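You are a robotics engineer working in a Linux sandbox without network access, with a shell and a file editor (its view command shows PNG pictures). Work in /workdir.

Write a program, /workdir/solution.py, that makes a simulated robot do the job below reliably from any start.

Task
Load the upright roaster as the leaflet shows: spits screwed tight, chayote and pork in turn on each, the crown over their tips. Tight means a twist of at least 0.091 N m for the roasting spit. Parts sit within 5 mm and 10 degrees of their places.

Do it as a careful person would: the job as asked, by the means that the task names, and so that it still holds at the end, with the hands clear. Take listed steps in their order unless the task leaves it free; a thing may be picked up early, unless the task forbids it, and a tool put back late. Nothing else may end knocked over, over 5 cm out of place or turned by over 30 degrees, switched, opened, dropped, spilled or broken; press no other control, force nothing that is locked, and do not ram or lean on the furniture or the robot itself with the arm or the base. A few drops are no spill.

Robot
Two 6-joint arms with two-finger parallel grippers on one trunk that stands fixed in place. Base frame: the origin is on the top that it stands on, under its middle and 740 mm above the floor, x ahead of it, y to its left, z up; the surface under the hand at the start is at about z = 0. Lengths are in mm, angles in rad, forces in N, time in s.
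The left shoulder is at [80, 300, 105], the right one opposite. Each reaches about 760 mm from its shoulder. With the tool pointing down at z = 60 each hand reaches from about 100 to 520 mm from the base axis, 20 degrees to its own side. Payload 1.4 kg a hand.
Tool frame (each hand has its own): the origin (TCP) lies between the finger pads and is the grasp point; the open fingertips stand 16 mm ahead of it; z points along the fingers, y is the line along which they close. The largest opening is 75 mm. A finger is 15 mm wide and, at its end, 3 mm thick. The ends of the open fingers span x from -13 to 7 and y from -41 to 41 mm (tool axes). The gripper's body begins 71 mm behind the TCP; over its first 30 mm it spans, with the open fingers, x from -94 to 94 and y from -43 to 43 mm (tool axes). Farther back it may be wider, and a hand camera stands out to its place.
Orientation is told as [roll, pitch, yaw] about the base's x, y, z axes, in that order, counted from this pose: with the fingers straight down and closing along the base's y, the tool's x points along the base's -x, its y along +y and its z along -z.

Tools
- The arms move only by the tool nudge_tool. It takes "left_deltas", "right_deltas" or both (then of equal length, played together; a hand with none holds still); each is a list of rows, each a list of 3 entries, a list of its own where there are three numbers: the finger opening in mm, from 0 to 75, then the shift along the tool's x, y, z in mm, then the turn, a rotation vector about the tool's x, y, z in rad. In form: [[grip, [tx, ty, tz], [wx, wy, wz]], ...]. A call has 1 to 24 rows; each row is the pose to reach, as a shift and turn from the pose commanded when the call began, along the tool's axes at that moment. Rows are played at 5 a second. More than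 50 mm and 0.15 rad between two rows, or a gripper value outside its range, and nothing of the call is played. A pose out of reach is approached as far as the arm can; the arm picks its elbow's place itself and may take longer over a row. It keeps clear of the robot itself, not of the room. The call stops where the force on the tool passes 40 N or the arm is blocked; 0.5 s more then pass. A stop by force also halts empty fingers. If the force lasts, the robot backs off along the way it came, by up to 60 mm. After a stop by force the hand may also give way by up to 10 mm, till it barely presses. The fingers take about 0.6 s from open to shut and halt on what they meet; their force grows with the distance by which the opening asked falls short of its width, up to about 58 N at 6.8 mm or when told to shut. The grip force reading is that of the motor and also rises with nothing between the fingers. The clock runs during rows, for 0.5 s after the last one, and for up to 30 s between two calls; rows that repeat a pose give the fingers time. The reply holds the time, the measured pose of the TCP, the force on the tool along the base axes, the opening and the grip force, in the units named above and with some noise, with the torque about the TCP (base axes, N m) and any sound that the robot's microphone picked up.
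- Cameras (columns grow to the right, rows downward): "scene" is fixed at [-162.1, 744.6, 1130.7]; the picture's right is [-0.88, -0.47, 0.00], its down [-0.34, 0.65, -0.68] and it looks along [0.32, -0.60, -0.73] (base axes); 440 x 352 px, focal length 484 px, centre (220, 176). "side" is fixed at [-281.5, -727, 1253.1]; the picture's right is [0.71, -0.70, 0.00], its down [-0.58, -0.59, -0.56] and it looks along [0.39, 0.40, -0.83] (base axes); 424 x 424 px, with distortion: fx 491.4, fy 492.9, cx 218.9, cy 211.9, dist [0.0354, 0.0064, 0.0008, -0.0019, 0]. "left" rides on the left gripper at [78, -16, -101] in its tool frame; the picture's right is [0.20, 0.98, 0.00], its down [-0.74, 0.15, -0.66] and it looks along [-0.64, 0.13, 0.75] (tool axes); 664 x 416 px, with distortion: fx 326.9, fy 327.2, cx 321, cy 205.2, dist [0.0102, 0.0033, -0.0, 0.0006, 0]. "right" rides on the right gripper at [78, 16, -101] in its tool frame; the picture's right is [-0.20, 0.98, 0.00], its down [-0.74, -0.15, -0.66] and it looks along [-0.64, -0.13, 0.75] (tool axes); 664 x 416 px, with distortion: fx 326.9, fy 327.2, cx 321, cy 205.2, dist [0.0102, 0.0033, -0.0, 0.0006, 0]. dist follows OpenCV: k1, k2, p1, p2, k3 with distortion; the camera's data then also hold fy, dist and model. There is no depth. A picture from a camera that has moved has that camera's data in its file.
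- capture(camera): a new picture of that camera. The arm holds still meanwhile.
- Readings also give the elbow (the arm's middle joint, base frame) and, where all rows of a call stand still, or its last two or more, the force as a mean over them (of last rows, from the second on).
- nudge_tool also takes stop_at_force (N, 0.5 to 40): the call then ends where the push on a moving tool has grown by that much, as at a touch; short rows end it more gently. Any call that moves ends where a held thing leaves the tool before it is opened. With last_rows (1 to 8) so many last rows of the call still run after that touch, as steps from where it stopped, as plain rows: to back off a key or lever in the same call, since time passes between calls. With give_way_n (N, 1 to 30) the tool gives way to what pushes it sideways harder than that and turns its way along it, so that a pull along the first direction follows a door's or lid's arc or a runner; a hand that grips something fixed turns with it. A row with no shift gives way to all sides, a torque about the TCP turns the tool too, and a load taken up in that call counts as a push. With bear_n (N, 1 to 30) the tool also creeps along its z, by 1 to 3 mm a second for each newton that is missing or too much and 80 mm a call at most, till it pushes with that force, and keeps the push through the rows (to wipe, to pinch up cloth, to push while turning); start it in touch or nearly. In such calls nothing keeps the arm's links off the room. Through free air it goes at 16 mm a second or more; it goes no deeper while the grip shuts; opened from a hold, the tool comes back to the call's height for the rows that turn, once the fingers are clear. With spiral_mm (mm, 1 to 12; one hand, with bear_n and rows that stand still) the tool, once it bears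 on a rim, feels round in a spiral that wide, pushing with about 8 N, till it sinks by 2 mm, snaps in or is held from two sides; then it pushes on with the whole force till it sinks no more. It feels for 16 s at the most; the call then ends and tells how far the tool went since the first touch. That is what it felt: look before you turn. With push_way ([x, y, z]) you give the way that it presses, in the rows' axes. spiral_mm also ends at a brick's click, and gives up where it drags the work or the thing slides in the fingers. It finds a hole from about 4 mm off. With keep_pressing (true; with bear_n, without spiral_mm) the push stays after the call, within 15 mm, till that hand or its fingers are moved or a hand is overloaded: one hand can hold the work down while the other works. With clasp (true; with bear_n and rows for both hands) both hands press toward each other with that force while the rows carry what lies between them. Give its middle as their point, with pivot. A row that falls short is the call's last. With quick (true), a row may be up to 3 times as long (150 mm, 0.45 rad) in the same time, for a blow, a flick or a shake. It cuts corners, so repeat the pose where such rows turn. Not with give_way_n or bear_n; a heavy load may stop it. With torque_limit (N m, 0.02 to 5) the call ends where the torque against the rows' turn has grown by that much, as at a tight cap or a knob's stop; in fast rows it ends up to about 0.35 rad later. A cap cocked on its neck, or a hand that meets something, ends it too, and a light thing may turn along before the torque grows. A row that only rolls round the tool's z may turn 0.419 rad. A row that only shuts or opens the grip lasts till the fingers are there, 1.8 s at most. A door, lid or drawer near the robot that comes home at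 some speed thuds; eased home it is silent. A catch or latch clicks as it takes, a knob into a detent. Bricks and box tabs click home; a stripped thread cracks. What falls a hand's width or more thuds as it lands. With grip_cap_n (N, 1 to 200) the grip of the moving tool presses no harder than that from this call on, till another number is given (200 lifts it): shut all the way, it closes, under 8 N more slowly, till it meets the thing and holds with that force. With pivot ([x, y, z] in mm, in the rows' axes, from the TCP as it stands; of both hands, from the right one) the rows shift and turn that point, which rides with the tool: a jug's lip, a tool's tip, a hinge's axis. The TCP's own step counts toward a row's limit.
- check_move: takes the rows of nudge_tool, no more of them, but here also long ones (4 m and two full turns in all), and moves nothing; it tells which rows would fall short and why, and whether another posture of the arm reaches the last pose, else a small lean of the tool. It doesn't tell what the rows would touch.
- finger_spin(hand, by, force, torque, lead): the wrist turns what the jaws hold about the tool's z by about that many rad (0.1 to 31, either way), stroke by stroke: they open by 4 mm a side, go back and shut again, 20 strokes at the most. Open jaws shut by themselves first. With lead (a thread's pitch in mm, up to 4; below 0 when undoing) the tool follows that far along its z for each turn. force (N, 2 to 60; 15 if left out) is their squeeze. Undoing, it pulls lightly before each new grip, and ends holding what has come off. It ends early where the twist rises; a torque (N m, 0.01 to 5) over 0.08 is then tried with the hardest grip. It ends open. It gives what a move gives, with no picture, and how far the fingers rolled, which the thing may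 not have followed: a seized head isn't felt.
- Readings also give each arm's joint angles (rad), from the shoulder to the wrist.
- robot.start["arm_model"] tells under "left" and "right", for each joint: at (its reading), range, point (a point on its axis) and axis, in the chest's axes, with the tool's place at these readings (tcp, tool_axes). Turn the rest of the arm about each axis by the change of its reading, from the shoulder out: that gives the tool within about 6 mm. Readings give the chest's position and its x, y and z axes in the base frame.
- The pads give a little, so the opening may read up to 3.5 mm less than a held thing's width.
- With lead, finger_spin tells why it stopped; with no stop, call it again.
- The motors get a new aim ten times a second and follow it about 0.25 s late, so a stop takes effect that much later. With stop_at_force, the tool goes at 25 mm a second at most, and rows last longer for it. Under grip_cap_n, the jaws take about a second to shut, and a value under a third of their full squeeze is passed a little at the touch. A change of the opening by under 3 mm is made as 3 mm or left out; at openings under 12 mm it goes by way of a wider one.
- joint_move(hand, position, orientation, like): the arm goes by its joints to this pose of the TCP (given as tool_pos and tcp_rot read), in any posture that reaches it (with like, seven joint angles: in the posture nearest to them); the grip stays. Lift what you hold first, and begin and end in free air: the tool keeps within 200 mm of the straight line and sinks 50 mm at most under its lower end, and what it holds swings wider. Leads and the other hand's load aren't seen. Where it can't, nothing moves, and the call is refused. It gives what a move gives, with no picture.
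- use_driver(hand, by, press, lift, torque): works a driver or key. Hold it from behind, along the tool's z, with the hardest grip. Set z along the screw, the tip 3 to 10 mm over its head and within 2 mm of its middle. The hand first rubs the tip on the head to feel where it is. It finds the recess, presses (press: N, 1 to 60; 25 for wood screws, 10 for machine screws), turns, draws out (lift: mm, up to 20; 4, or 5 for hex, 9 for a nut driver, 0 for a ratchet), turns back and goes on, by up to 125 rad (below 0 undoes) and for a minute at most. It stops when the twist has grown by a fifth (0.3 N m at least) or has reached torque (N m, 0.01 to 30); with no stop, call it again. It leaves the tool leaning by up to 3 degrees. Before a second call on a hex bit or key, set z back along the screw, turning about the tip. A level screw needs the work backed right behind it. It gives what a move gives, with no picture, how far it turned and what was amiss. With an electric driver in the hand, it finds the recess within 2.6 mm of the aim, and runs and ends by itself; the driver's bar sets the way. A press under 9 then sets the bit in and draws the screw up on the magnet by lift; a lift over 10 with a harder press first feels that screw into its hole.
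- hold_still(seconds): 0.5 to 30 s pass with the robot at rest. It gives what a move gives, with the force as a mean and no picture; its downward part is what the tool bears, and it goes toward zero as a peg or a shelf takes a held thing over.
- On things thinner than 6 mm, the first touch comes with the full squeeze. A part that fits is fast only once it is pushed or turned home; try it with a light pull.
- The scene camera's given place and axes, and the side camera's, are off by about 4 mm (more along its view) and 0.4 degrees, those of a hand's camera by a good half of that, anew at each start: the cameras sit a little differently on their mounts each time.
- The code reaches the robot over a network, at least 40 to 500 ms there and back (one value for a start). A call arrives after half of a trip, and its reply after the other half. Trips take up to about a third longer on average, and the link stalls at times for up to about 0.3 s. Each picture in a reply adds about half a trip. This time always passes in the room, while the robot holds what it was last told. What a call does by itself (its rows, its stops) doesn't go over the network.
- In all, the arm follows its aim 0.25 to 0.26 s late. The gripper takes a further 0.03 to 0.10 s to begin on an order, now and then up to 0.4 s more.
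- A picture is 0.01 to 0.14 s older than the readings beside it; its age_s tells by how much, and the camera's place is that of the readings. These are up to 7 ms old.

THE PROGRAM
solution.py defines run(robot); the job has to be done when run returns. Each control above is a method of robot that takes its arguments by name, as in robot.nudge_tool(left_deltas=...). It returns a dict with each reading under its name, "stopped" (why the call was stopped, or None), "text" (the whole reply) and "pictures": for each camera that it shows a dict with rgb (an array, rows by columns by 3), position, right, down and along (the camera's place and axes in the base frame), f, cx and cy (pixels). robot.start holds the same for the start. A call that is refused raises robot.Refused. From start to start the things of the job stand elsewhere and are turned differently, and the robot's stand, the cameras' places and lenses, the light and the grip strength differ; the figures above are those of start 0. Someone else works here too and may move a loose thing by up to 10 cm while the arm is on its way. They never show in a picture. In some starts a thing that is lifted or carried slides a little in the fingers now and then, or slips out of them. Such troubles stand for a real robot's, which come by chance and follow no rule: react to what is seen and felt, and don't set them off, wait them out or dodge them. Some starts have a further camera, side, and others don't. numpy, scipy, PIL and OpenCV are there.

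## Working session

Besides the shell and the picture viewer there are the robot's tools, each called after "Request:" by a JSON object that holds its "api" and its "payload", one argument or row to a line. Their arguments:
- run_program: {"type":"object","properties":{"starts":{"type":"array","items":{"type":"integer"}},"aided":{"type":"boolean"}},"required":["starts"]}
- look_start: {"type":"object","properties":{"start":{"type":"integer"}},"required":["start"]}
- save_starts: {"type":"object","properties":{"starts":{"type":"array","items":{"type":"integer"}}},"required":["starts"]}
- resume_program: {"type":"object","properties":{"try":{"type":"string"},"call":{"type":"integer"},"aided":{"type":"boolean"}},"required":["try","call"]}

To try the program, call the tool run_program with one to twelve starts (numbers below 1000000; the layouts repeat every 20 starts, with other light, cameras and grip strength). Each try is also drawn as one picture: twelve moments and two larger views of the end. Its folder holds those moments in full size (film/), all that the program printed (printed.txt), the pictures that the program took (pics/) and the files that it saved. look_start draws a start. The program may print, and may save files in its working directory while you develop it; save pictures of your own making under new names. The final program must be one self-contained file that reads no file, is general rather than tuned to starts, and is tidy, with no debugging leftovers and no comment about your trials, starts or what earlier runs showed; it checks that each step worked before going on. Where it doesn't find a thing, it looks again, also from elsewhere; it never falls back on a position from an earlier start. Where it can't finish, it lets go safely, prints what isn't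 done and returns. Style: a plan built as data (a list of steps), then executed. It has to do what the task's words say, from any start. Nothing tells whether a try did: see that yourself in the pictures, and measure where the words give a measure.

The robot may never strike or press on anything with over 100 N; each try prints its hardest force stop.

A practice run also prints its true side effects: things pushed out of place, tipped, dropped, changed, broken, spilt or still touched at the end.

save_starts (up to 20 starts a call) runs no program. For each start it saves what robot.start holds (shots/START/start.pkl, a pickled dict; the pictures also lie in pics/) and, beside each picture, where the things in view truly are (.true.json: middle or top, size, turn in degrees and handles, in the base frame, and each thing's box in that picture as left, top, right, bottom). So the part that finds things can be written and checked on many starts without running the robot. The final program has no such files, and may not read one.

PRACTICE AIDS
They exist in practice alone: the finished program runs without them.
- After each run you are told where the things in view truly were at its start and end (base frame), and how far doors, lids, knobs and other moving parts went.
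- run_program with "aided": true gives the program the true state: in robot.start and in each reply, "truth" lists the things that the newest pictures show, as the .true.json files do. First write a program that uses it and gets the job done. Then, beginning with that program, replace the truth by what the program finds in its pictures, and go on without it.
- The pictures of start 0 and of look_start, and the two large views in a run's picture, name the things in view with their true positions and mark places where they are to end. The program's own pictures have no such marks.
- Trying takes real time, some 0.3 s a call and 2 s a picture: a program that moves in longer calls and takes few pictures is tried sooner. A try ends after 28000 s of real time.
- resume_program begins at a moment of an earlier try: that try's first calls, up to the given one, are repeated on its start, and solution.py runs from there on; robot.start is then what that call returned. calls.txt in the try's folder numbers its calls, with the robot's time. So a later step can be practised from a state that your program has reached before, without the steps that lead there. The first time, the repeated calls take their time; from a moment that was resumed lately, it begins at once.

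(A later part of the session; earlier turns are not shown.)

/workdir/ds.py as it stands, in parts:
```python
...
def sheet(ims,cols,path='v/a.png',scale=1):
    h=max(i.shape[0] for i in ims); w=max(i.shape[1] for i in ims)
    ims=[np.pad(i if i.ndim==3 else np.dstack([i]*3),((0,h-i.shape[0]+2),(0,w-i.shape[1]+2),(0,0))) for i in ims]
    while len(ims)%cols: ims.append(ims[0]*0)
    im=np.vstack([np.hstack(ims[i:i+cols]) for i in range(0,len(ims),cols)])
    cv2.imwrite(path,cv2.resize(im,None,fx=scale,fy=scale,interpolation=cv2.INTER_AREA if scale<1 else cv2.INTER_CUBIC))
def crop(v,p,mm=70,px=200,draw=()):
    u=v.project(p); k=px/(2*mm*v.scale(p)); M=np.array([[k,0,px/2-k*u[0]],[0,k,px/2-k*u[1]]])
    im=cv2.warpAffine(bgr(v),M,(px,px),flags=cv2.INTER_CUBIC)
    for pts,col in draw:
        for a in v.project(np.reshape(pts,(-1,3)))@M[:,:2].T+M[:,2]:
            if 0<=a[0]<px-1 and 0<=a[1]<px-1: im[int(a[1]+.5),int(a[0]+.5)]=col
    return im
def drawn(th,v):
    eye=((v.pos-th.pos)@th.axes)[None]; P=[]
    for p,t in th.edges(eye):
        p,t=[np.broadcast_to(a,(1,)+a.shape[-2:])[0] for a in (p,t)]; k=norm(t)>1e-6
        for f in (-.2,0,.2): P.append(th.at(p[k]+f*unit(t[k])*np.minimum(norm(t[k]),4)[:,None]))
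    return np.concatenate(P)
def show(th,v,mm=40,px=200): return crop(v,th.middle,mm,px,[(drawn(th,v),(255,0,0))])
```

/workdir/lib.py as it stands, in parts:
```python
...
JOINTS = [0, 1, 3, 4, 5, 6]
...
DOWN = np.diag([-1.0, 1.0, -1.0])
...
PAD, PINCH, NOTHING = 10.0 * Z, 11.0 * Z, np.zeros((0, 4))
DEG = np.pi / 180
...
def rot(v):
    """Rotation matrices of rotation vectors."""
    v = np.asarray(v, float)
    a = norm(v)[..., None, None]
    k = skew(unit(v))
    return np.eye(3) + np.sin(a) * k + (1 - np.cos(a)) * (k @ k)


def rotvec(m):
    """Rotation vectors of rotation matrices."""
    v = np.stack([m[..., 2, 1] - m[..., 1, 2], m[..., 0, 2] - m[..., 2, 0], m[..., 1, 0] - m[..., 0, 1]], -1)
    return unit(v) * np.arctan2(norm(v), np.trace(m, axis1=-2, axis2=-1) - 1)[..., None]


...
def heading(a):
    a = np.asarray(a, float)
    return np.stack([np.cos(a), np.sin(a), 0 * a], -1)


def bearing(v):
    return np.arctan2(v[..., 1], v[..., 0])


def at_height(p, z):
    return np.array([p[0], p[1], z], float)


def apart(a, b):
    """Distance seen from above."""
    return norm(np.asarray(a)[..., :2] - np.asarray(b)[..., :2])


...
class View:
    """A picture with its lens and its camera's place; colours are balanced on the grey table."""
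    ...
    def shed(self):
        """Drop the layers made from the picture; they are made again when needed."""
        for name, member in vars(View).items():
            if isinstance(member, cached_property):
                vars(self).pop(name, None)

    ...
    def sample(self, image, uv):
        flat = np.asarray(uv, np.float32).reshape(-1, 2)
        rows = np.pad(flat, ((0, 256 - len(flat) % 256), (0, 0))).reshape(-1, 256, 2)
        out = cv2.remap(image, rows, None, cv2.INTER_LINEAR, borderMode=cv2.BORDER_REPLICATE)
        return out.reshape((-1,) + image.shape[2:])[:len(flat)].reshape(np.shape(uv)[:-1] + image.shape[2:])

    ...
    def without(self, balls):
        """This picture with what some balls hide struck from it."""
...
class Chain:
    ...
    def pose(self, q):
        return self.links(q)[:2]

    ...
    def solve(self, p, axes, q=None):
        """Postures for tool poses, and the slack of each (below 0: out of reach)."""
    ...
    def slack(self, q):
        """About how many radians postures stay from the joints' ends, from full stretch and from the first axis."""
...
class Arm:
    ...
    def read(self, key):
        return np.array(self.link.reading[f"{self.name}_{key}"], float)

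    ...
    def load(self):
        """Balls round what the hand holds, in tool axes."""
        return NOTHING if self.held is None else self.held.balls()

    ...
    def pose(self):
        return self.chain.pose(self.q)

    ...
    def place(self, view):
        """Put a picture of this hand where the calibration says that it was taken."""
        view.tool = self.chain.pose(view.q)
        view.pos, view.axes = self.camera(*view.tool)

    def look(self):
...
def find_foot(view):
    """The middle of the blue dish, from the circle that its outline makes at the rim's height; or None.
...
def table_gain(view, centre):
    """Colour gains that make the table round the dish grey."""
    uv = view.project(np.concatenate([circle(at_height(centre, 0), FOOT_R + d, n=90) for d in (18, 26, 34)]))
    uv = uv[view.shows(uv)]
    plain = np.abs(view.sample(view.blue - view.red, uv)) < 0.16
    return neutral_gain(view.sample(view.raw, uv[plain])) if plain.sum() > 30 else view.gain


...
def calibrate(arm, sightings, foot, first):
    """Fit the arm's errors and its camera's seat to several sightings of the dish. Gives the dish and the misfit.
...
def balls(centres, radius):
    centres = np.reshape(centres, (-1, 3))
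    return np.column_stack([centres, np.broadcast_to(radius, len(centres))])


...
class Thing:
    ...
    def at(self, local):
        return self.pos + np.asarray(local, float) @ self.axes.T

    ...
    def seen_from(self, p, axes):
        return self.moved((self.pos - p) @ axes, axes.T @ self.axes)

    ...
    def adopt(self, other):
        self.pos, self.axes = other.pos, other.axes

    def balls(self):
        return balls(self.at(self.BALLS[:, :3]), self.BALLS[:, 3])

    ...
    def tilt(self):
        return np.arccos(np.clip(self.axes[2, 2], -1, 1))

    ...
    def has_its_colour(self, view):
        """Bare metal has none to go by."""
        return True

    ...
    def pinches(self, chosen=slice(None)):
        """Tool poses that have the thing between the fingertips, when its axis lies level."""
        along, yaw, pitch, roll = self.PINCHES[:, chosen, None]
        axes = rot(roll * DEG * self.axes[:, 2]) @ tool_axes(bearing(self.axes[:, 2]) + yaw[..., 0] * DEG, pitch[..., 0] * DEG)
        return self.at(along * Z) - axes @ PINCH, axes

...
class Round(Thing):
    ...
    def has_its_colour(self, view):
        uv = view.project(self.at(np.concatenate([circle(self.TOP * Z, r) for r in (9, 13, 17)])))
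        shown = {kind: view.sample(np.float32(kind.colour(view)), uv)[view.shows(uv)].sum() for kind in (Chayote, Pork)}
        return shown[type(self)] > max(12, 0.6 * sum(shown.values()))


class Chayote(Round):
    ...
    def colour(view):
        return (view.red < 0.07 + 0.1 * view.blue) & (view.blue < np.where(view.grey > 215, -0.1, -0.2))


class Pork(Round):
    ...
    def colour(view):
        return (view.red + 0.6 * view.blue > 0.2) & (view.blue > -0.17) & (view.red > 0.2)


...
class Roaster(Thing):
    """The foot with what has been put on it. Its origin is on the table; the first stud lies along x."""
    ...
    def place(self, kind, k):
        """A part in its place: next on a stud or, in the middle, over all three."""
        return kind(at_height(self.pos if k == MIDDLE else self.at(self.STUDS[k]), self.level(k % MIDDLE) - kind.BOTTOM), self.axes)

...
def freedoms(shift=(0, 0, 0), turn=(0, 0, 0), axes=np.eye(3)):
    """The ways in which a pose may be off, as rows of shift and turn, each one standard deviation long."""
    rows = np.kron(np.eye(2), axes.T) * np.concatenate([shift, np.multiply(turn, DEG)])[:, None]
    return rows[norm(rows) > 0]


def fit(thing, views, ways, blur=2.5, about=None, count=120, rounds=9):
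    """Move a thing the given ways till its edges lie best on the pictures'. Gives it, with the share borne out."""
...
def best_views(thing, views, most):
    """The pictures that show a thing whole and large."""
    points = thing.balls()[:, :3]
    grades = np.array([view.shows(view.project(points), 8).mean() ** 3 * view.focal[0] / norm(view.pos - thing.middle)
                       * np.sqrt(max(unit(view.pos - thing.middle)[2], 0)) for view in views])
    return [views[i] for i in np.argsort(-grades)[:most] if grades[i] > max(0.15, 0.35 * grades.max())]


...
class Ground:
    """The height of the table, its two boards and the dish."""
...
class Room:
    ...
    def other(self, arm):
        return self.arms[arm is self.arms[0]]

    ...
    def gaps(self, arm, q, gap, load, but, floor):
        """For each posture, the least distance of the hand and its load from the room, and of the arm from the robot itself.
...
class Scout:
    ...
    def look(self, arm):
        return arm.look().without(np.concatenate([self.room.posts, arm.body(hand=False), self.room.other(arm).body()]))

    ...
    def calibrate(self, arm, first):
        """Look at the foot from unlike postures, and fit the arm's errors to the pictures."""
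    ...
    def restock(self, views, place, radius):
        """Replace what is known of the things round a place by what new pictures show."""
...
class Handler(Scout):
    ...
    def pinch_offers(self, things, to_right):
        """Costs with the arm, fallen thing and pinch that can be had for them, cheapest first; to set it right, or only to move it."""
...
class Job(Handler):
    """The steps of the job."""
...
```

View /tmp/m.png

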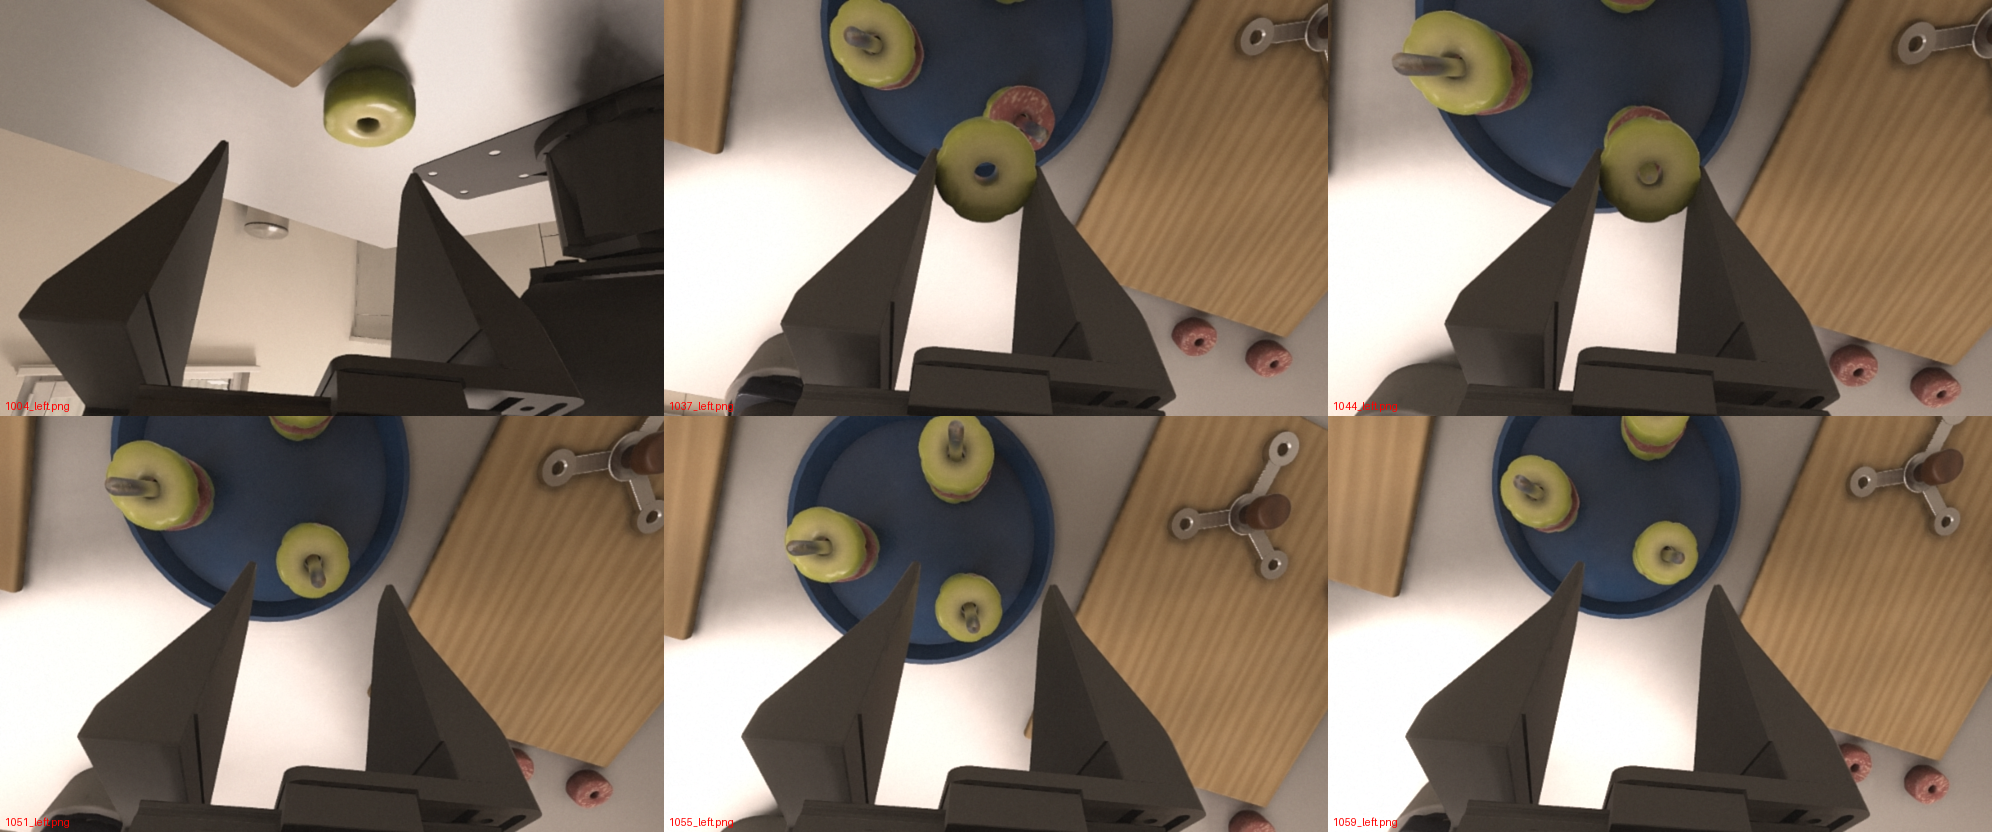

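```bash
cd /workdir; cat harness.py; cat runs/058_start126/pics/1051_left.json; ls runs | tail -30 | tr '\n' ' '
```

```text
"""dev harness: logging, checkpoints, fit pictures"""
import sys,pickle,time,traceback,os,glob,functools,json,warnings
warnings.filterwarnings('ignore',category=DeprecationWarning)
import lib
from lib import *
from ds import drawn,crop
np.set_printoptions(precision=1,suppress=True,linewidth=200)
S=dict(n=0,t=0.0,depth=0,truth=[],k=0,log=None)
def log(*a): print('%6.1f'%S['t'],' '*S['depth']+' '.join(str(x) for x in a),file=S['log'],flush=True)
def cfg():
    try: return json.load(open('/workdir/cfg.json'))
    except Exception: return {}
class Proxy:
    def __init__(s,r): s.r=r; s.start=r.start; s.Refused=r.Refused
    def __getattr__(s,n):
        def f(**k):
            try: o=getattr(s.r,n)(**k)
            except s.Refused as e: log('#REFUSED',n,e); raise
            S['n']+=1; S['t']=o.get('time',S['t'])
            if o.get('truth'): S['truth']=o['truth']
            if n=='check_move' and 'every row' not in o['text']:
                S['cm']=S.get('cm',0)+1
                if S['cm']<4 or S['cm']%100==0: log('#%d check'%S['n'],S['cm'],len(list(k.values())[0]),o['text'][:260])
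            elif n!='check_move': S['cm']=0
            h=k.get('hand') or ('left' if 'left_deltas' in k else 'right' if 'right_deltas' in k else None)
            if h and h+'_tool_pos' in o:
                rows=k.get(h+'_deltas'); opt={a:b for a,b in k.items() if 'deltas' not in a and a not in('position','orientation','like','hand')}
                extra={a:b for a,b in o.items() if not any(w in a for w in ('mean force','allow a turn','stopped','text','pictures','truth','time','_tool_pos','tcp_rot','wrist_force','ft_torque','finger_','joint angles','elbow','chest'))}
                log('#%d'%S['n'],n[:5],h[0],len(rows) if rows else '',opt or '','p',np.array(o[h+'_tool_pos']),'F',np.array(o[h+'_wrist_force']),'Tz %.2f'%o[h+'_ft_torque'][2],'gap',o[h+'_finger_gap'],o[h+'_finger_force'],(o['stopped'] or '')[:150],extra or '')
            return o
        return f
def tname(t): return getattr(t,'name',type(t).__name__)
def desc(t):
    if isinstance(t,Thing): return '%s@%s tilt%.0f yaw%.0f'%(tname(t)[:5],t.pos,t.tilt/DEG,bearing(t.axes[:,0 if t.tilt<.8 else 2])/DEG)
    if isinstance(t,Arm): return t.name
    if isinstance(t,type): return t.__name__
    if isinstance(t,(list,tuple)): return '['+','.join(desc(x) for x in t[:3])+']'
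    if isinstance(t,dict): return '{'+','.join(desc(x) for x in t)+'}'
    if isinstance(t,np.ndarray): return str(t) if t.size<=3 else 'arr'
    if isinstance(t,View): return 'view%d'%getattr(t,'n',0)
    if isinstance(t,float): return '%.2f'%t
    return str(t)[:40]
def traced(cls,name):
    f=getattr(cls,name)
    @functools.wraps(f)
    def g(self,*a,**k):
        log('>',name,*[desc(x) for x in a]); S['depth']+=1; c=time.process_time()
        try: r=f(self,*a,**k)
        except Trouble as e: S['depth']-=1; log('<',name,'TROUBLE',e); raise
        except Exception: S['depth']-=1; log('<',name,'BUG',traceback.format_exc()[-700:]); print('BUG in',name); raise
        S['depth']-=1; c=time.process_time()-c
        if r is not None or c>3: log('<',name,desc(r),'cpu%.1f'%c)
        return r
    setattr(cls,name,g)
def near_truth(t):
    key=tname(t).split()[0].replace('roaster','foot'); c=t.at(56*Z) if isinstance(t,Spit) else t.at(15*Z) if isinstance(t,Crown) else t.at(11*Z) if isinstance(t,Roaster) else t.pos
    L=[x for x in S['truth'] if key in x['name']]
    if not L: return ''
    x=min(L,key=lambda x:norm(np.array(x['centre'])-c)); d=c-x['centre']
    return 'vs truth %s tilt%d yaw%d'%(d,x['tilt'],x['yaw']) if norm(d)<60 else ''
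def slim(v):
    d={k:x for k,x in vars(v).items() if k in('pos','axes','focal','centre','dist','gain','tool','q','gap','n')}
    d['free']=cv2.imencode('.png',v.free)[1]; d['png']=cv2.imencode('.png',v.raw)[1]; return d
def fat(d):
    v=View.__new__(View); vars(v).update(d); v.free=cv2.imdecode(d['free'],0); v.raw=cv2.imdecode(d['png'],1); return v
def install():
    for cls in (Scout,Handler,Job):
        for name,f in list(vars(cls).items()):
            if callable(f) and not name.startswith('_') and name not in cfg().get('quiet',[])+['by_distance','look','use','park','pick_costs','fit_costs','heights','over_place','look_over','pinch_offers','beds','spots','hold_offers','admitted','look_from','hold_costs','move_on','allows'][:] : traced(cls,name)
    for name in ('lower','settle'): traced(Arm,name)
    play0=Arm.play
    def play2(self,postures,**k):
        q0=self.q; r=play0(self,postures,**k)
        e=self.nominal.pose(self.q)[0]-self.nominal.pose(self.aim)[0]
        if norm(e)>5: log('  OFF',self.name,e,'dq',(self.q-self.aim)/DEG,'q',self.q/DEG,'slack %.2f'%self.chain.slack(self.aim[None])[0])
        if cfg().get('lag'):
            with np.printoptions(precision=2): log('  lag',(self.q-postures[-1])/DEG,'moved',(self.q-q0)/DEG,'sag',self.sag/DEG)
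        return r
    Arm.play=play2
    look=Arm.look
    def look2(self):
        v=look(self); v.n=S['n']; return v
    Arm.look=look2
    fit0=lib.fit
    def fit2(thing,views,ways,*a,**k):
        r=fit0(thing,views,ways,*a,**k)
        if len(views)==1 and sys._getframe(1).f_code.co_name!='refit':
            S['k']+=1; v=views[0]; os.makedirs('fits',exist_ok=True); nm='fits/%03d_%03d_%s'%(v.n,S['k'],tname(thing)[:5])
            log('fit',nm,desc(r),'moved',r.pos-thing.pos,'turn',rotvec(r.axes@thing.axes.T)/DEG,'share %.2f'%r.share,near_truth(r))
            pickle.dump((thing,slim(v),ways,a,k,r,S['truth']),open(nm+'.pkl','wb'))
        return r
    lib.fit=fit2
    cal0=lib.calibrate
    def cal2(arm,sightings,foot,first):
        r=cal0(arm,sightings,foot,first); log('calibrated',arm.name,len(sightings),'misfit %.2f'%r[1],desc(r[0]),near_truth(r[0]),'offsets',(arm.nominal.at-arm.chain.at)/DEG); return r
    lib.calibrate=cal2
    st0=lib.take_stock
    def st2(views,*a):
        r=st0(views,*a)
        for t in r: log('stock',desc(t),'share %.2f'%t.share,near_truth(t))
        if cfg().get('stock'): pickle.dump(([slim(v) for v in views],a,r,S['truth']),open('stock_%04d.pkl'%S['n'],'wb'))
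        return r
    lib.take_stock=st2
def checkpoint(job,i):
    rb,job.link.robot=job.link.robot,None
    for a in job.arms: a.lens.shed()
    pickle.dump((i,job,S['truth']),open('ck_%04d.pkl'%S['n'],'wb')); job.link.robot=rb
def run(robot):
    S['log']=open('log.txt','a'); install(); rb=Proxy(robot); C=cfg()
    try:
        if robot.start['time']<0.01: job,first=Job(rb),0; S['truth']=robot.start.get('truth',[])
        else:
            d,n=C['resume']; first,job,S['truth']=pickle.load(open(f'/workdir/runs/{d}/ck_{n:04d}.pkl','rb')); S['n']=n
            job.link.robot=rb; job.link.reading.update({k:v for k,v in robot.start.items() if k!='pictures'})
        if C.get('tries'): lib.TRIES=C['tries']
        if C.get('script'):
            import importlib; return importlib.import_module(C['script']).main(job,log,S)
        for i,(title,step,args) in list(enumerate(PLAN))[first:C.get('last',99)+1]:
            log('=== step',i,title,'call',S['n']); checkpoint(job,i)
            if not carry_out(job,title,getattr(Job,step.__name__),args):
                print('FAILED at',i,title); break
        else: checkpoint(job,i+1)
        import resource; print('end t=%.0f cpu=%.0f mem=%d'%(S['t'],time.process_time(),resource.getrusage(0).ru_maxrss/1000))
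    except Exception:
        traceback.print_exc(file=S['log']); S['log'].flush(); print(traceback.format_exc()[-600:])
{"position": [339.9, -77.7, 271.1], "right": [0.3297, -0.9422, 0.0597], "down": [-0.8977, -0.2933, 0.3287], "along": [-0.2923, -0.162, -0.9425], "f": 326.9, "cx": 321.0, "cy": 205.2, "fy": 327.2, "dist": [0.0102, 0.0033, -0.0, 0.0006, 0], "model": "radial", "age_s": 0.118}050_start76 051_start77 051_start78 051_start79 051_start80 051_start82 051_start86 051_start91 051_start96 052_start91 053_start91 054_start91 055_start91 056_start91 057_start101 057_start103 057_start105 057_start108 057_start110 057_start112 057_start114 057_start117 058_start120 058_start122 058_start124 058_start126 058_start127 058_start129 058_start131 058_start133 
```

```bash
cd /workdir; cat > t80.py <<'E'
import lib,json,glob,os,numpy as np
from lib import *
from PIL import Image
def pic(f):
    d=json.load(open(f[:-4]+'.json')); d['rgb']=np.array(Image.open(f).convert('RGB')); return d
n=lambda f:int(os.path.basename(f).split('_')[0])
def gain_of(run,hand):
    fs=[f for f in sorted(glob.glob(f'runs/{run}/pics/*_{hand}.png'),key=n) if n(f)>0][:10]
    g=[]
    for f in fs:
        v=View(pic(f)); c=find_foot(v)
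        if c is not None: g.append(table_gain(v,c))
    return np.median(g,0)
if __name__=='__main__':
    run='058_start126'; g=gain_of(run,'left'); print(g)
    for k,c in ((1051,(313,148)),(1055,(305,192)),(1059,(338,137))):
        v=View(pic(f'runs/{run}/pics/{k}_left.png'),g)
        for r in (14,20,27,32):
            uv=np.array(c)+r*heading(np.arange(24)*15*DEG)[:,:2]
            print(k,r,'red',np.percentile(v.sample(v.red,uv),[10,50,90]).round(3),'blue',np.percentile(v.sample(v.blue,uv),[10,50,90]).round(3),v.sample(np.float32(Chayote.colour(v)),uv).mean().round(2),v.sample(np.float32(Pork.colour(v)),uv).mean().round(2))
        uv=np.array([[560,60],[600,250],[520,150]],float); print('wood',v.sample(v.red,uv),v.sample(v.blue,uv))
E
python3 t80.py
```

```text
[0.90450861 1.00809437 1.11111111]
1051 14 red [0.004 0.014 0.02 ] blue [-0.304 -0.294 -0.083] 0.82 0.0
1051 20 red [0.006 0.015 0.023] blue [-0.351 -0.339 -0.231] 0.88 0.0
1051 27 red [-0.017 -0.007  0.006] blue [-0.487 -0.448 -0.414] 1.0 0.0
1051 32 red [-0.054 -0.025 -0.008] blue [-0.563 -0.529 -0.41 ] 1.0 0.0
wood [0.0421114  0.14753246 0.1510377 ] [-0.06304932 -0.2611885  -0.26896   ]
1055 14 red [-0.007  0.014  0.019] blue [-0.324 -0.315 -0.147] 0.87 0.0
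1055 20 red [0.002 0.008 0.013] blue [-0.393 -0.372 -0.268] 0.88 0.0
1055 27 red [-0.02  -0.017 -0.011] blue [-0.563 -0.515 -0.452] 1.0 0.0
1055 32 red [-0.061 -0.055 -0.032] blue [-0.545 -0.414 -0.285] 0.98 0.0
wood [0.13708591 0.14630222 0.13176632] [-0.25824118 -0.27515316 -0.25695753]
1059 14 red [0.008 0.014 0.018] blue [-0.333 -0.309 -0.086] 0.83 0.0
1059 20 red [-0.005  0.005  0.014] blue [-0.422 -0.372 -0.333] 1.0 0.0
1059 27 red [-0.045 -0.024 -0.012] blue [-0.585 -0.526 -0.504] 1.0 0.0
1059 32 red [-0.141 -0.076 -0.041] blue [-0.359 -0.169 -0.011] 0.47 0.0
wood [0.05708981 0.1421361  0.14797306] [-0.06147242 -0.25754595 -0.27953625]
```

Request:
{"api": "save_starts", "payload": {
  "starts": [120,126]
}}

```text
shots/120: start.pkl, pics/000_scene.true.json, pics/000_right.true.json, pics/000_left.true.json, pics/000_side.true.json
shots/126: start.pkl, pics/000_scene.true.json, pics/000_right.true.json, pics/000_left.true.json, pics/000_side.true.json
```

```bash
cd /workdir; cat ds.py | head -60; for r in 058_start120 058_start126; do ls -v runs/$r/pics | grep png | tr '\n' ' ' | sed 's/_right.png/r/g; s/_left.png/l/g' | cut -c 1-330; done
```

```text
import pickle,sys,time,glob
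from lib import *
np.set_printoptions(precision=2,suppress=True,linewidth=170)
SETS=['runs/024_start20','runs/024_start35']+[f'runs/025_start{i}' for i in (22,23,25,27,29)]
def mk(d):
    v=View.__new__(View); v.raw=d['rgb']
    for k in ('pos','axes','focal','centre','dist','free','tool','gain'): setattr(v,k,d[k])
    return v
def load(run):
    D=pickle.load(open(f'{run}/data.pkl','rb')); D['views']=[mk(d) for d in D['views']]; D['close']=[mk(d) for d in D['close']]
    c=[t for t in D['things'] if 'foot' in t['name']][0]['centre']; D['shift']=D['foot'][0]-at_height(c,0); return D
def bgr(v): return np.clip(v.rgb[...,::-1],0,255).astype(np.uint8).copy()
def sheet(ims,cols,path='v/a.png',scale=1):
    h=max(i.shape[0] for i in ims); w=max(i.shape[1] for i in ims)
    ims=[np.pad(i if i.ndim==3 else np.dstack([i]*3),((0,h-i.shape[0]+2),(0,w-i.shape[1]+2),(0,0))) for i in ims]
    while len(ims)%cols: ims.append(ims[0]*0)
    im=np.vstack([np.hstack(ims[i:i+cols]) for i in range(0,len(ims),cols)])
    cv2.imwrite(path,cv2.resize(im,None,fx=scale,fy=scale,interpolation=cv2.INTER_AREA if scale<1 else cv2.INTER_CUBIC))
def crop(v,p,mm=70,px=200,draw=()):
    u=v.project(p); k=px/(2*mm*v.scale(p)); M=np.array([[k,0,px/2-k*u[0]],[0,k,px/2-k*u[1]]])
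    im=cv2.warpAffine(bgr(v),M,(px,px),flags=cv2.INTER_CUBIC)
    for pts,col in draw:
        for a in v.project(np.reshape(pts,(-1,3)))@M[:,:2].T+M[:,2]:
            if 0<=a[0]<px-1 and 0<=a[1]<px-1: im[int(a[1]+.5),int(a[0]+.5)]=col
    return im
def drawn(th,v):
    eye=((v.pos-th.pos)@th.axes)[None]; P=[]
    for p,t in th.edges(eye):
        p,t=[np.broadcast_to(a,(1,)+a.shape[-2:])[0] for a in (p,t)]; k=norm(t)>1e-6
        for f in (-.2,0,.2): P.append(th.at(p[k]+f*unit(t[k])*np.minimum(norm(t[k]),4)[:,None]))
    return np.concatenate(P)
def show(th,v,mm=40,px=200): return crop(v,th.middle,mm,px,[(drawn(th,v),(255,0,0))])
000l 000r 000_scene.png 000_side.png 010_scene.png 014r 019r 024r 029r 033r 038r 042r 047r 052r 058r 063r 068r 074r 078r 084r 088r 093r 098r 102r 107r 112r 117r 121r 129l 134l 138l 143l 147l 152l 156l 161l 165l 170l 174l 179l 183l 187l 192l 196l 200l 205l 211l 218l 236l 255r 274r 286r 300r 358r 379r 400l 404l 410l 414l 418l 424l
000l 000r 000_scene.png 000_side.png 010_scene.png 014r 019r 023r 027r 032r 036r 041r 045r 050r 056r 061r 065r 070r 075r 079r 083r 088r 092r 097r 102r 106r 111r 119l 123l 128l 132l 137l 141l 146l 150l 154l 159l 164l 168l 172l 177l 181l 185l 190l 194l 198l 202l 208l 214l 236l 255r 271r 285r 307r 367r 390l 412l 432r 446r 457r 482r
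```

```bash
cd /workdir; cat > rebuild.py <<'E'
"""Rebuild a Job offline from a try's pictures."""
import pickle,glob,os,json,types
import lib
from lib import *
from PIL import Image
from scipy.spatial.transform import Rotation as R
np.set_printoptions(precision=2,suppress=True,linewidth=170)
num=lambda f:int(os.path.basename(f).split('_')[0])
def pic(f):
    d=json.load(open(f[:-4]+'.json')); d['rgb']=np.array(Image.open(f).convert('RGB')); return d
def set_q(arm,q,gap=None):
    p,axes=arm.nominal.pose(q); r=arm.link.reading
    r[arm.name+'_tool_pos']=p; r[arm.name+'_tcp_rot']=R.from_matrix(axes@DOWN.T).as_euler('xyz')
    j=np.zeros(7); j[JOINTS]=q; r[arm.name+'_joint angles']=j; arm.aim=q
    if gap is not None: r[arm.name+'_finger_gap']=gap
def files(run,hand=None,lo=1,hi=1e9):
    return [f for f in sorted(glob.glob(f'/workdir/runs/{run}/pics/*.png'),key=num) if lo<=num(f)<=hi and (hand in f if hand else 'left' in f or 'right' in f)]
def shot(job,f,gap=75.):
    arm=job.arms['right' in os.path.basename(f)]; P=pic(f); v=View(P)
    axes=v.axes@arm.nominal_seat[1].T; p=v.pos-axes@arm.nominal_seat[0]
    q,s=arm.nominal.solve(p,axes)
    set_q(arm,q,gap); o=job.room.other(arm); set_q(o,o.parked)
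    job.link.picture=lambda c:P
    v=job.look(arm); v.n=num(f); del job.link.picture
    return v
def build(run,start,last):
    """last: number of the last picture of take_bearings"""
    job=Job(types.SimpleNamespace(start=pickle.load(open(f'/workdir/shots/{start}/start.pkl','rb')),Refused=Exception))
    fs=files(run,None,1,last); first=job.arms['right' in os.path.basename(fs[0])]
    job.room.roaster=Roaster(at_height(find_foot(View(pic(glob.glob(f'/workdir/runs/{run}/pics/010_scene.png')[0]))),0))
    job.use=lambda a:a; views=[]
    for i,arm in enumerate([first,job.room.other(first)]):
        mine=[f for f in fs if arm.name in os.path.basename(f)]
        job.look_from=lambda a,p:[shot(job,f) for f in mine[:10]]
        views+=job.calibrate(arm,i==0); views+=[shot(job,f) for f in mine[10:]]
    del job.use,job.look_from
    roaster=job.room.roaster
    reaches=np.min([apart(roaster.at(roaster.STUDS),arm.chain.base) for arm in job.arms],0)
    roaster.axes=roaster.axes@rot(np.argmax(reaches)*120*DEG*Z)
    job.room.ground=Ground(roaster,views); job.restock(views,roaster.pos,620)
    job.link.robot=None; job.link.reading={k:v for k,v in job.link.reading.items() if k!='pictures'}
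    for a in job.arms: a.lens.shed(); set_q(a,a.parked)
    return job
if __name__=='__main__':
    import sys
    job=build(sys.argv[1],sys.argv[2],int(sys.argv[3])); pickle.dump(job,open(f'/workdir/runs/{sys.argv[1]}/job.pkl','wb'))
    print(job.room.roaster.pos,job.room.roaster.at(Roaster.STUDS)); print([(t.name[:4],t.pos.round()) for t in job.room.things])
E
(python3 rebuild.py 058_start120 120 212 & python3 rebuild.py 058_start126 126 209; wait) 2>&1 | tail -20
```

```text
/workdir/rebuild.py:46: DeprecationWarning: Pickle, copy, and deepcopy support will be removed from itertools in Python 3.14.
  job=build(sys.argv[1],sys.argv[2],int(sys.argv[3])); pickle.dump(job,open(f'/workdir/runs/{sys.argv[1]}/job.pkl','wb'))
[340.73 -50.01   0.  ] [[392.34 -56.32   8.  ]
 [320.39  -2.15   8.  ]
 [309.45 -91.55   8.  ]]
[('chay', array([162., 155.,   8.])), ('chay', array([231., 218.,  18.])), ('chay', array([201., 293.,  18.])), ('chay', array([168., 372.,   8.])), ('pork', array([ 168., -371.,    8.])), ('pork', array([ 325., -422.,   18.])), ('pork', array([ 433., -417.,   18.])), ('chay', array([295., 347.,  18.])), ('chay', array([261., 131.,  18.])), ('pork', array([ 327., -342.,   18.])), ('pork', array([ 169., -471.,    8.])), ('pork', array([ 217., -199.,   18.])), ('crow', array([ 451., -287.,   10.])), ('spit', array([360.,  87.,  24.])), ('spit', array([426., 207.,  25.])), ('spit', array([469., 277.,  25.]))]
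/workdir/rebuild.py:46: DeprecationWarning: Pickle, copy, and deepcopy support will be removed from itertools in Python 3.14.
  job=build(sys.argv[1],sys.argv[2],int(sys.argv[3])); pickle.dump(job,open(f'/workdir/runs/{sys.argv[1]}/job.pkl','wb'))
[ 338.69 -151.81    0.  ] [[ 390.6  -148.77    8.  ]
 [ 310.1  -108.38    8.  ]
 [ 315.37 -198.29    8.  ]]
[('chay', array([291.,   1.,  18.])), ('chay', array([230., 293.,  15.])), ('chay', array([152.,  80.,   8.])), ('pork', array([ 176., -546.,    8.])), ('chay', array([187., 218.,  13.])), ('chay', array([294., 262.,  18.])), ('pork', array([ 358., -533.,   18.])), ('pork', array([ 326., -443.,   18.])), ('pork', array([ 350., -379.,   18.])), ('chay', array([216.,  -6.,  17.])), ('pork', array([ 299., -532.,   18.])), ('pork', array([ 233., -388.,   18.])), ('crow', array([ 467., -477.,   10.])), ('spit', array([444., 237.,  26.])), ('spit', array([380., 338.,  15.])), ('spit', array([502.,  79.,  28.]))]
```

```bash
cd /workdir; cat > t81.py <<'E'
import warnings; warnings.filterwarnings('ignore')
from rebuild import *
from ds import show,sheet,crop,drawn
run='058_start126'; job=pickle.load(open(f'runs/{run}/job.pkl','rb')); ro=job.room.roaster; arm=job.arms[0]
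for k in range(3): ro.stacks[k].extend([Spit,Chayote,Pork]+[Chayote]*(k<2))
f=lambda n:files(run,None,n,n)[0]
v=shot(job,f(1037),39); p,axes=v.tool
print('tool',p,rotvec(axes@DOWN.T)/DEG,'q',v.q/DEG)
held=fit(Chayote(p+axes@PAD),[v],freedoms((4,4,4),(10,10,0))); print('held',held.pos,held.tilt/DEG,held.share)
ims=[]
r=fit(ro,[v.without(held.balls()+[0,0,0,2])],freedoms((3,3,0),(0,0,1.5))); print('roaster',r.pos,r.share,r.at(r.STUDS)); ims.append(show(r,v,130,400))
ro.adopt(r); goal=ro.place(Chayote,2); print('goal',goal.pos)
for n in (1051,1055,1059):
    v=shot(job,f(n),53); found=fit(goal,[v],freedoms(*goal.PLAY_IN_PLACE))
    print(n,found.pos-goal.pos,found.share,found.has_its_colour(v)); ims.append(crop(v,goal.pos,40,400,[(drawn(found,v),(255,0,0)),(drawn(goal,v),(0,0,255))]))
sheet(ims,4,'/tmp/m.png')
E
python3 t81.py
```

```text
tool [285.17 -69.59 151.46] [  30.51    2.4  -166.37] q [ 72.17  31.57  63.86  81.66 111.65 -99.25]
held [292.13 -68.54 140.61] 1.9336031351192269 0.6541501402666821
roaster [341.74 -48.43   0.  ] 0.70637465107612 [[393.53 -53.11   8.  ]
 [319.9   -1.24   8.  ]
 [311.79 -90.94   8.  ]]
goal [311.79 -90.94  72.5 ]
1051 [1.12 1.13 8.88] 0.6798357556017552 True
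1055 [2.39 1.33 9.17] 0.6273696355990005 True
1059 [ 0.19  2.16 10.45] 0.5738624550264309 True
```

View /tmp/m.png

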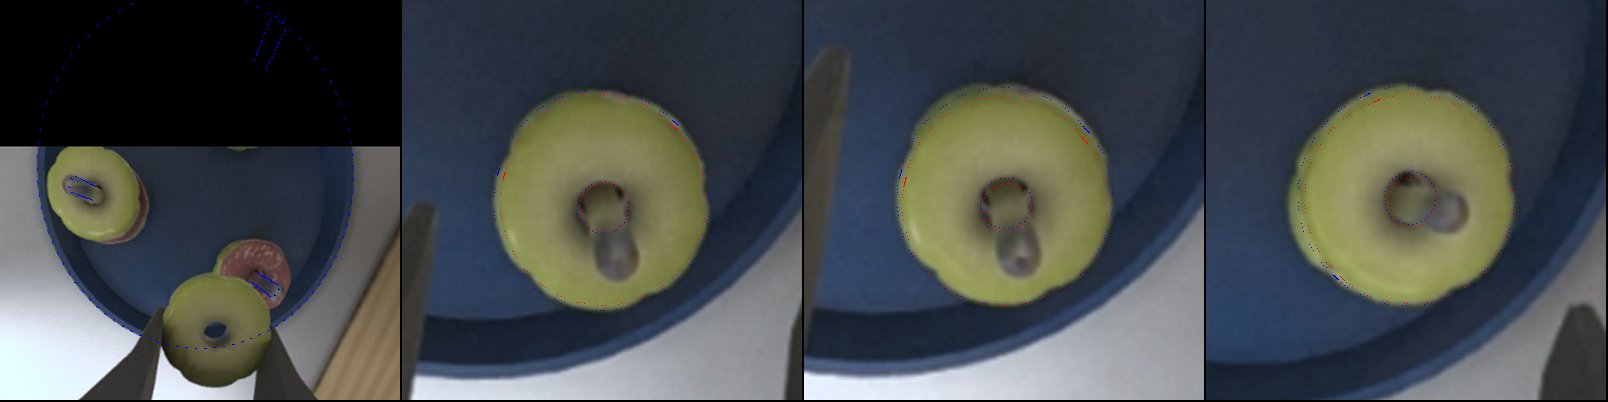

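```bash
cd /workdir; cat > t82.py <<'E'
import warnings; warnings.filterwarnings('ignore')
from rebuild import *
from ds import show,sheet,crop,drawn
run='058_start120'; job=pickle.load(open(f'runs/{run}/job.pkl','rb')); ro=job.room.roaster; arm=job.arms[0]
for k in range(3): ro.stacks[k].extend([Spit,Chayote,Pork])
f=lambda n:files(run,None,n,n)[0]
v=shot(job,f(1060),39); p,axes=v.tool
print('tool',p,rotvec(axes@DOWN.T)/DEG,'q',v.q/DEG,'slack',arm.chain.slack(v.q[None]))
held=fit(Chayote(p+axes@PAD),[v],freedoms((4,4,4),(10,10,0))); print('held',held.pos,held.tilt/DEG,held.share,'in hand',held.seen_from(p,axes).pos,held.seen_from(p,axes).axes[:,2])
ims=[show(held,v,60,400)]
r=fit(ro,[v.without(held.balls()+[0,0,0,2])],freedoms((3,3,0),(0,0,1.5))); print('roaster',r.pos,r.share,r.at(r.STUDS)); ims.append(crop(v,r.at(r.STUDS[0])+90*Z,70,400,[(drawn(r,v),(255,0,0))]))
job.room.things=[t for t in job.room.things if not isinstance(t,Spit) and min(apart(t.pos,np.array([[291,1],[230,293],[152,80],[216,-6],[176,-546],[326,-443],[350,-379]])))>10]
job.counts={Spit:0,Chayote:3,Pork:3,Crown:1}
views=[shot(job,x) for x in files(run,None,1085,1122)]
job.restock(views[5:],ro.pos,130)
print([(t.name[:4],t.pos.round(),round(t.tilt/DEG),round(bearing(t.axes[:,2])/DEG),round(t.share,2)) for t in job.room.things])
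t=[t for t in job.room.things if apart(t.pos,ro.pos)<100][0]
ims+=[show(t,v,60,400) for v in best_views(t,views,2)]
for a in job.arms: set_q(a,a.parked)
pickle.dump(job,open(f'runs/{run}/job2.pkl','wb'))
sheet(ims,4,'/tmp/m.png')
print('leaflet',job.room.ground.leaflet.pos)
for tr in (True,False):
    print(tr,[(round(c,1),a.name,t.PINCHES[:,i]) for c,a,t,i in job.pinch_offers([t],tr)][:5])
for a in job.arms:
    p,axes=t.pinches(); q,sl=a.chain.solve(p,axes); g=job.room.gaps(a,q,54,NOTHING,[t],None)
    for yaw in (0,90,180,270):
        m=(t.PINCHES[1]==yaw)&(sl>0.02); print(a.name,yaw,m.sum(),g[m,0].max() if m.any() else '')
E
python3 t82.py
```

```text
tool [ 387.86 -142.32  154.8 ] [-19.1  -35.74 -54.33] q [54.2  37.95 52.36 48.23 89.73  2.39] slack [0.06]
held [ 388.55 -144.96  147.61] 13.735024595431826 0.8200676029337054 in hand [ 2.51 -0.89  7.21] [-0.79  0.03 -0.61]
roaster [ 339.51 -153.04    0.  ] 0.44058984338755885 [[ 391.44 -150.31    8.  ]
 [ 311.19 -109.43    8.  ]
 [ 315.9  -199.37    8.  ]]
[('chay', array([187., 218.,  13.]), 12, 179, 0.6), ('chay', array([294., 262.,  18.]), 0, 0, 0.59), ('pork', array([ 358., -533.,   18.]), 0, 0, 0.56), ('pork', array([ 299., -532.,   18.]), 0, 0, 0.55), ('pork', array([ 233., -388.,   18.]), 0, 0, 0.44), ('crow', array([ 467., -477.,   10.]), 0, 0, 0.4), ('chay', array([369., -87.,  27.]), 89, 133, 0.57)]
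leaflet [ 534.94 -151.28    1.  ]
True []
False []
left 0 0 
left 90 12 -3.3677476586325223
left 180 28 -2.4820985570694205
left 270 23 -0.888470825097361
right 0 38 -0.7049146037551273
right 90 0 
right 180 40 -2.482087561276355
right 270 36 0.10571862597217319
```

View /tmp/m.png

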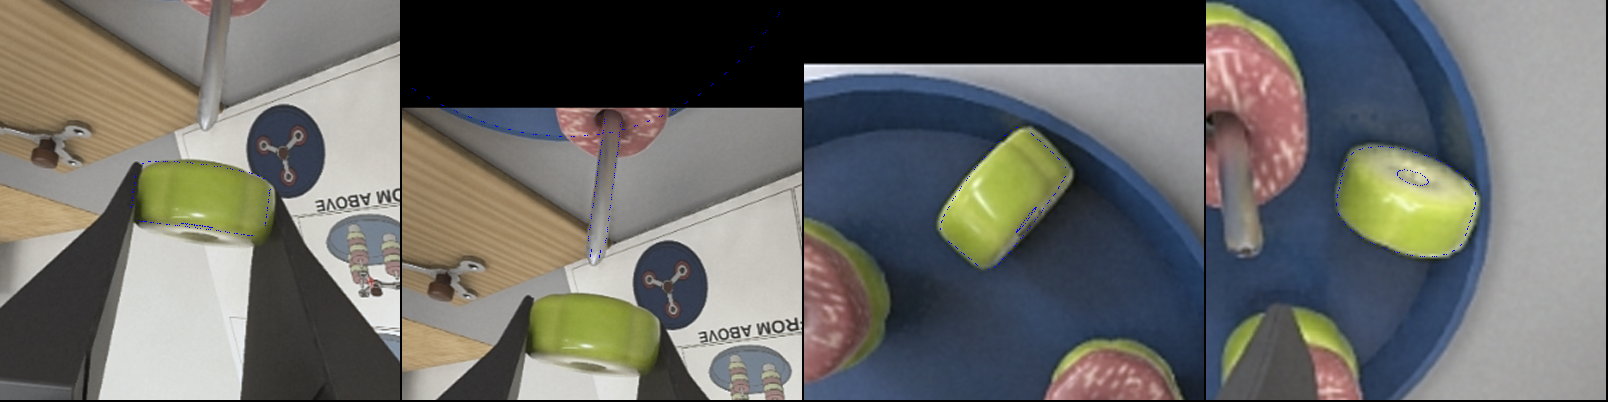

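```bash
cd /workdir; for d in runs/0[3-5]*; do if [ -f $d/printed.txt ] && grep -q "lost its hold\|no longer in\|isn't in its place" $d/printed.txt; then echo "$d: $(grep -c . $d/printed.txt) :: $(grep "lost its hold\|no longer in\|isn't in its place" $d/printed.txt | cut -c1-90 | tr '\n' '|' | cut -c1-330)"; fi; done; ls -d runs/0[4-5]* | wc -l
```

```text
runs/044_start40: 9 :: set spit 2 on its stud: the left hand lost its hold|put a chayote round on spit 1 (layer 3): the right hand lost its hold|
runs/044_start41: 6 :: set spit 2 on its stud: the left hand lost its hold|
runs/046_start60: 12 :: put a chayote round on spit 2 (layer 3): the chayote round isn't in its place|put a chayote round on spit 2 (layer 3): the chayote round isn't in its place|
runs/046_start63: 10 :: set spit 2 on its stud: the left hand lost its hold|
runs/046_start64: 10 :: put a chayote round on spit 2 (layer 3): the left hand lost its hold|
runs/046_start65: 8 :: set spit 1 on its stud: the left hand lost its hold|
runs/048_start64: 6 :: put a pork round on spit 2 (layer 2): the left hand lost its hold|
runs/048_start65: 6 :: put a pork round on spit 1 (layer 2): the right hand lost its hold|put a pork round on spit 1 (layer 2): the right hand lost its hold|
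runs/048_start66: 12 :: put a chayote round on spit 3 (layer 3): the left hand lost its hold|
runs/048_start76: 14 :: put a chayote round on spit 3 (layer 1): the left hand lost its hold|
runs/050_start73: 11 :: set spit 1 on its stud: the left hand lost its hold|put a chayote round on spit 1 (layer 1): the left hand lost its hold|put a pork round on spit 1 (layer 2): the left hand lost its hold|
runs/050_start74: 9 :: put the crown over the tips: the right hand lost its hold|
runs/050_start75: 6 :: put a pork round on spit 3 (layer 2): the pork round is no longer in the right hand|put a chayote round on spit 3 (layer 3): the right hand lost its hold|put the crown over the tips: the right hand lost its hold|
runs/051_start80: 2 :: put a chayote round on spit 3 (layer 3): the right hand lost its hold|
runs/051_start82: 8 :: set spit 3 on its stud: the left hand lost its hold|put a chayote round on spit 3 (layer 3): the chayote round is no longer in the left hand|put a chayote round on spit 3 (layer 3): the left hand lost its hold|put the crown over the tips: the right hand lost its hold|
runs/051_start91: 13 :: put a chayote round on spit 1 (layer 3): the left hand lost its hold|put a chayote round on spit 3 (layer 3): the left hand lost its hold|put a pork round on spit 2 (layer 4): the right hand lost its hold|
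runs/057_start101: 2 :: put a pork round on spit 3 (layer 4): the right hand lost its hold|
runs/057_start103: 6 :: put a pork round on spit 1 (layer 4): the right hand lost its hold|put a pork round on spit 2 (layer 4): the right hand lost its hold|
runs/057_start110: 4 :: put a chayote round on spit 3 (layer 1): the chayote round is no longer in the left hand|
runs/058_start120: 11 :: put a chayote round on spit 2 (layer 1): the right hand lost its hold|put a chayote round on spit 1 (layer 3): the chayote round isn't in its place|
runs/058_start126: 9 :: put a chayote round on spit 3 (layer 3): the chayote round isn't in its place|
64
```

```bash
cd /workdir; for d in runs/04[4-8]* runs/05[01]*; do f=$d/log.txt; [ -f $f ] || continue; python3 - $f <<'E'
import sys,re
L=open(sys.argv[1]).read().splitlines()
foot=None
for l in L:
    m=re.search(r'calibrated .* roast@\[\s*([-\d.]+)\s+([-\d.]+)',l)
    if m and foot is None: foot=(float(m[1]),float(m[2]))
for i,l in enumerate(L):
    if re.search(r'< (slip_on|set_spit) TROUBLE .*(lost its hold|no longer in|in its place)',l):
        where=[x for x in L[max(0,i-12):i] if 'TROUBLE' in x]
        chain=' '.join(re.search(r'< (\w+)',x)[1] for x in where)
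        st=[]
        for x in L[i:i+400]:
            if '> fetch' in x and st: break
            m=re.search(r'stock (\w+)\s?@\[\s*([-\d.]+)\s+([-\d.]+)\s+([-\d.]+)\s*\] tilt(\d+)',x)
            if m:
                r=((float(m[2])-foot[0])**2+(float(m[3])-foot[1])**2)**.5
                if r<150: st.append('%s r=%.0f z=%s t=%s'%(m[1],r,m[4],m[5]))
        print(sys.argv[1][5:16],chain,'|',st[:4])
E
done
```

```text
044_start40 stand_up fetch | []
044_start40 peek line_up | ['pork r=71 z=9.1 t=40', 'pork r=43 z=8.5 t=0']
044_start41 stand_up fetch | []
046_start60  | ['chayo r=17 z=16.5 t=0']
046_start60  | ['chayo r=17 z=16.5 t=0']
046_start63 stand_up fetch | []
046_start64 peek line_up | []
046_start65 stand_up fetch | ['spit r=133 z=13.7 t=78', 'spit r=122 z=17.8 t=101']
048_start64 peek line_up | ['pork r=129 z=8.5 t=0']
048_start65 peek line_up | []
048_start65 peek line_up | []
048_start66  | []
048_start76 peek line_up | []
050_start73 stand_up fetch | []
050_start73 peek line_up thread | []
050_start73 peek line_up thread | []
050_start74 fetch | []
050_start75 fetch | []
050_start75 peek line_up thread | []
050_start75 peek line_up thread | []
051_start80 peek line_up thread | ['chayo r=116 z=14.1 t=33']
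051_start82 lay_down put_aside stand_up fetch | []
051_start82 fetch | []
051_start82 peek line_up thread | []
051_start82 fetch | []
051_start91 peek line_up thread | ['chayo r=120 z=8.5 t=0']
051_start91 peek line_up thread | ['chayo r=120 z=8.5 t=0']
051_start91 peek line_up thread | []
```

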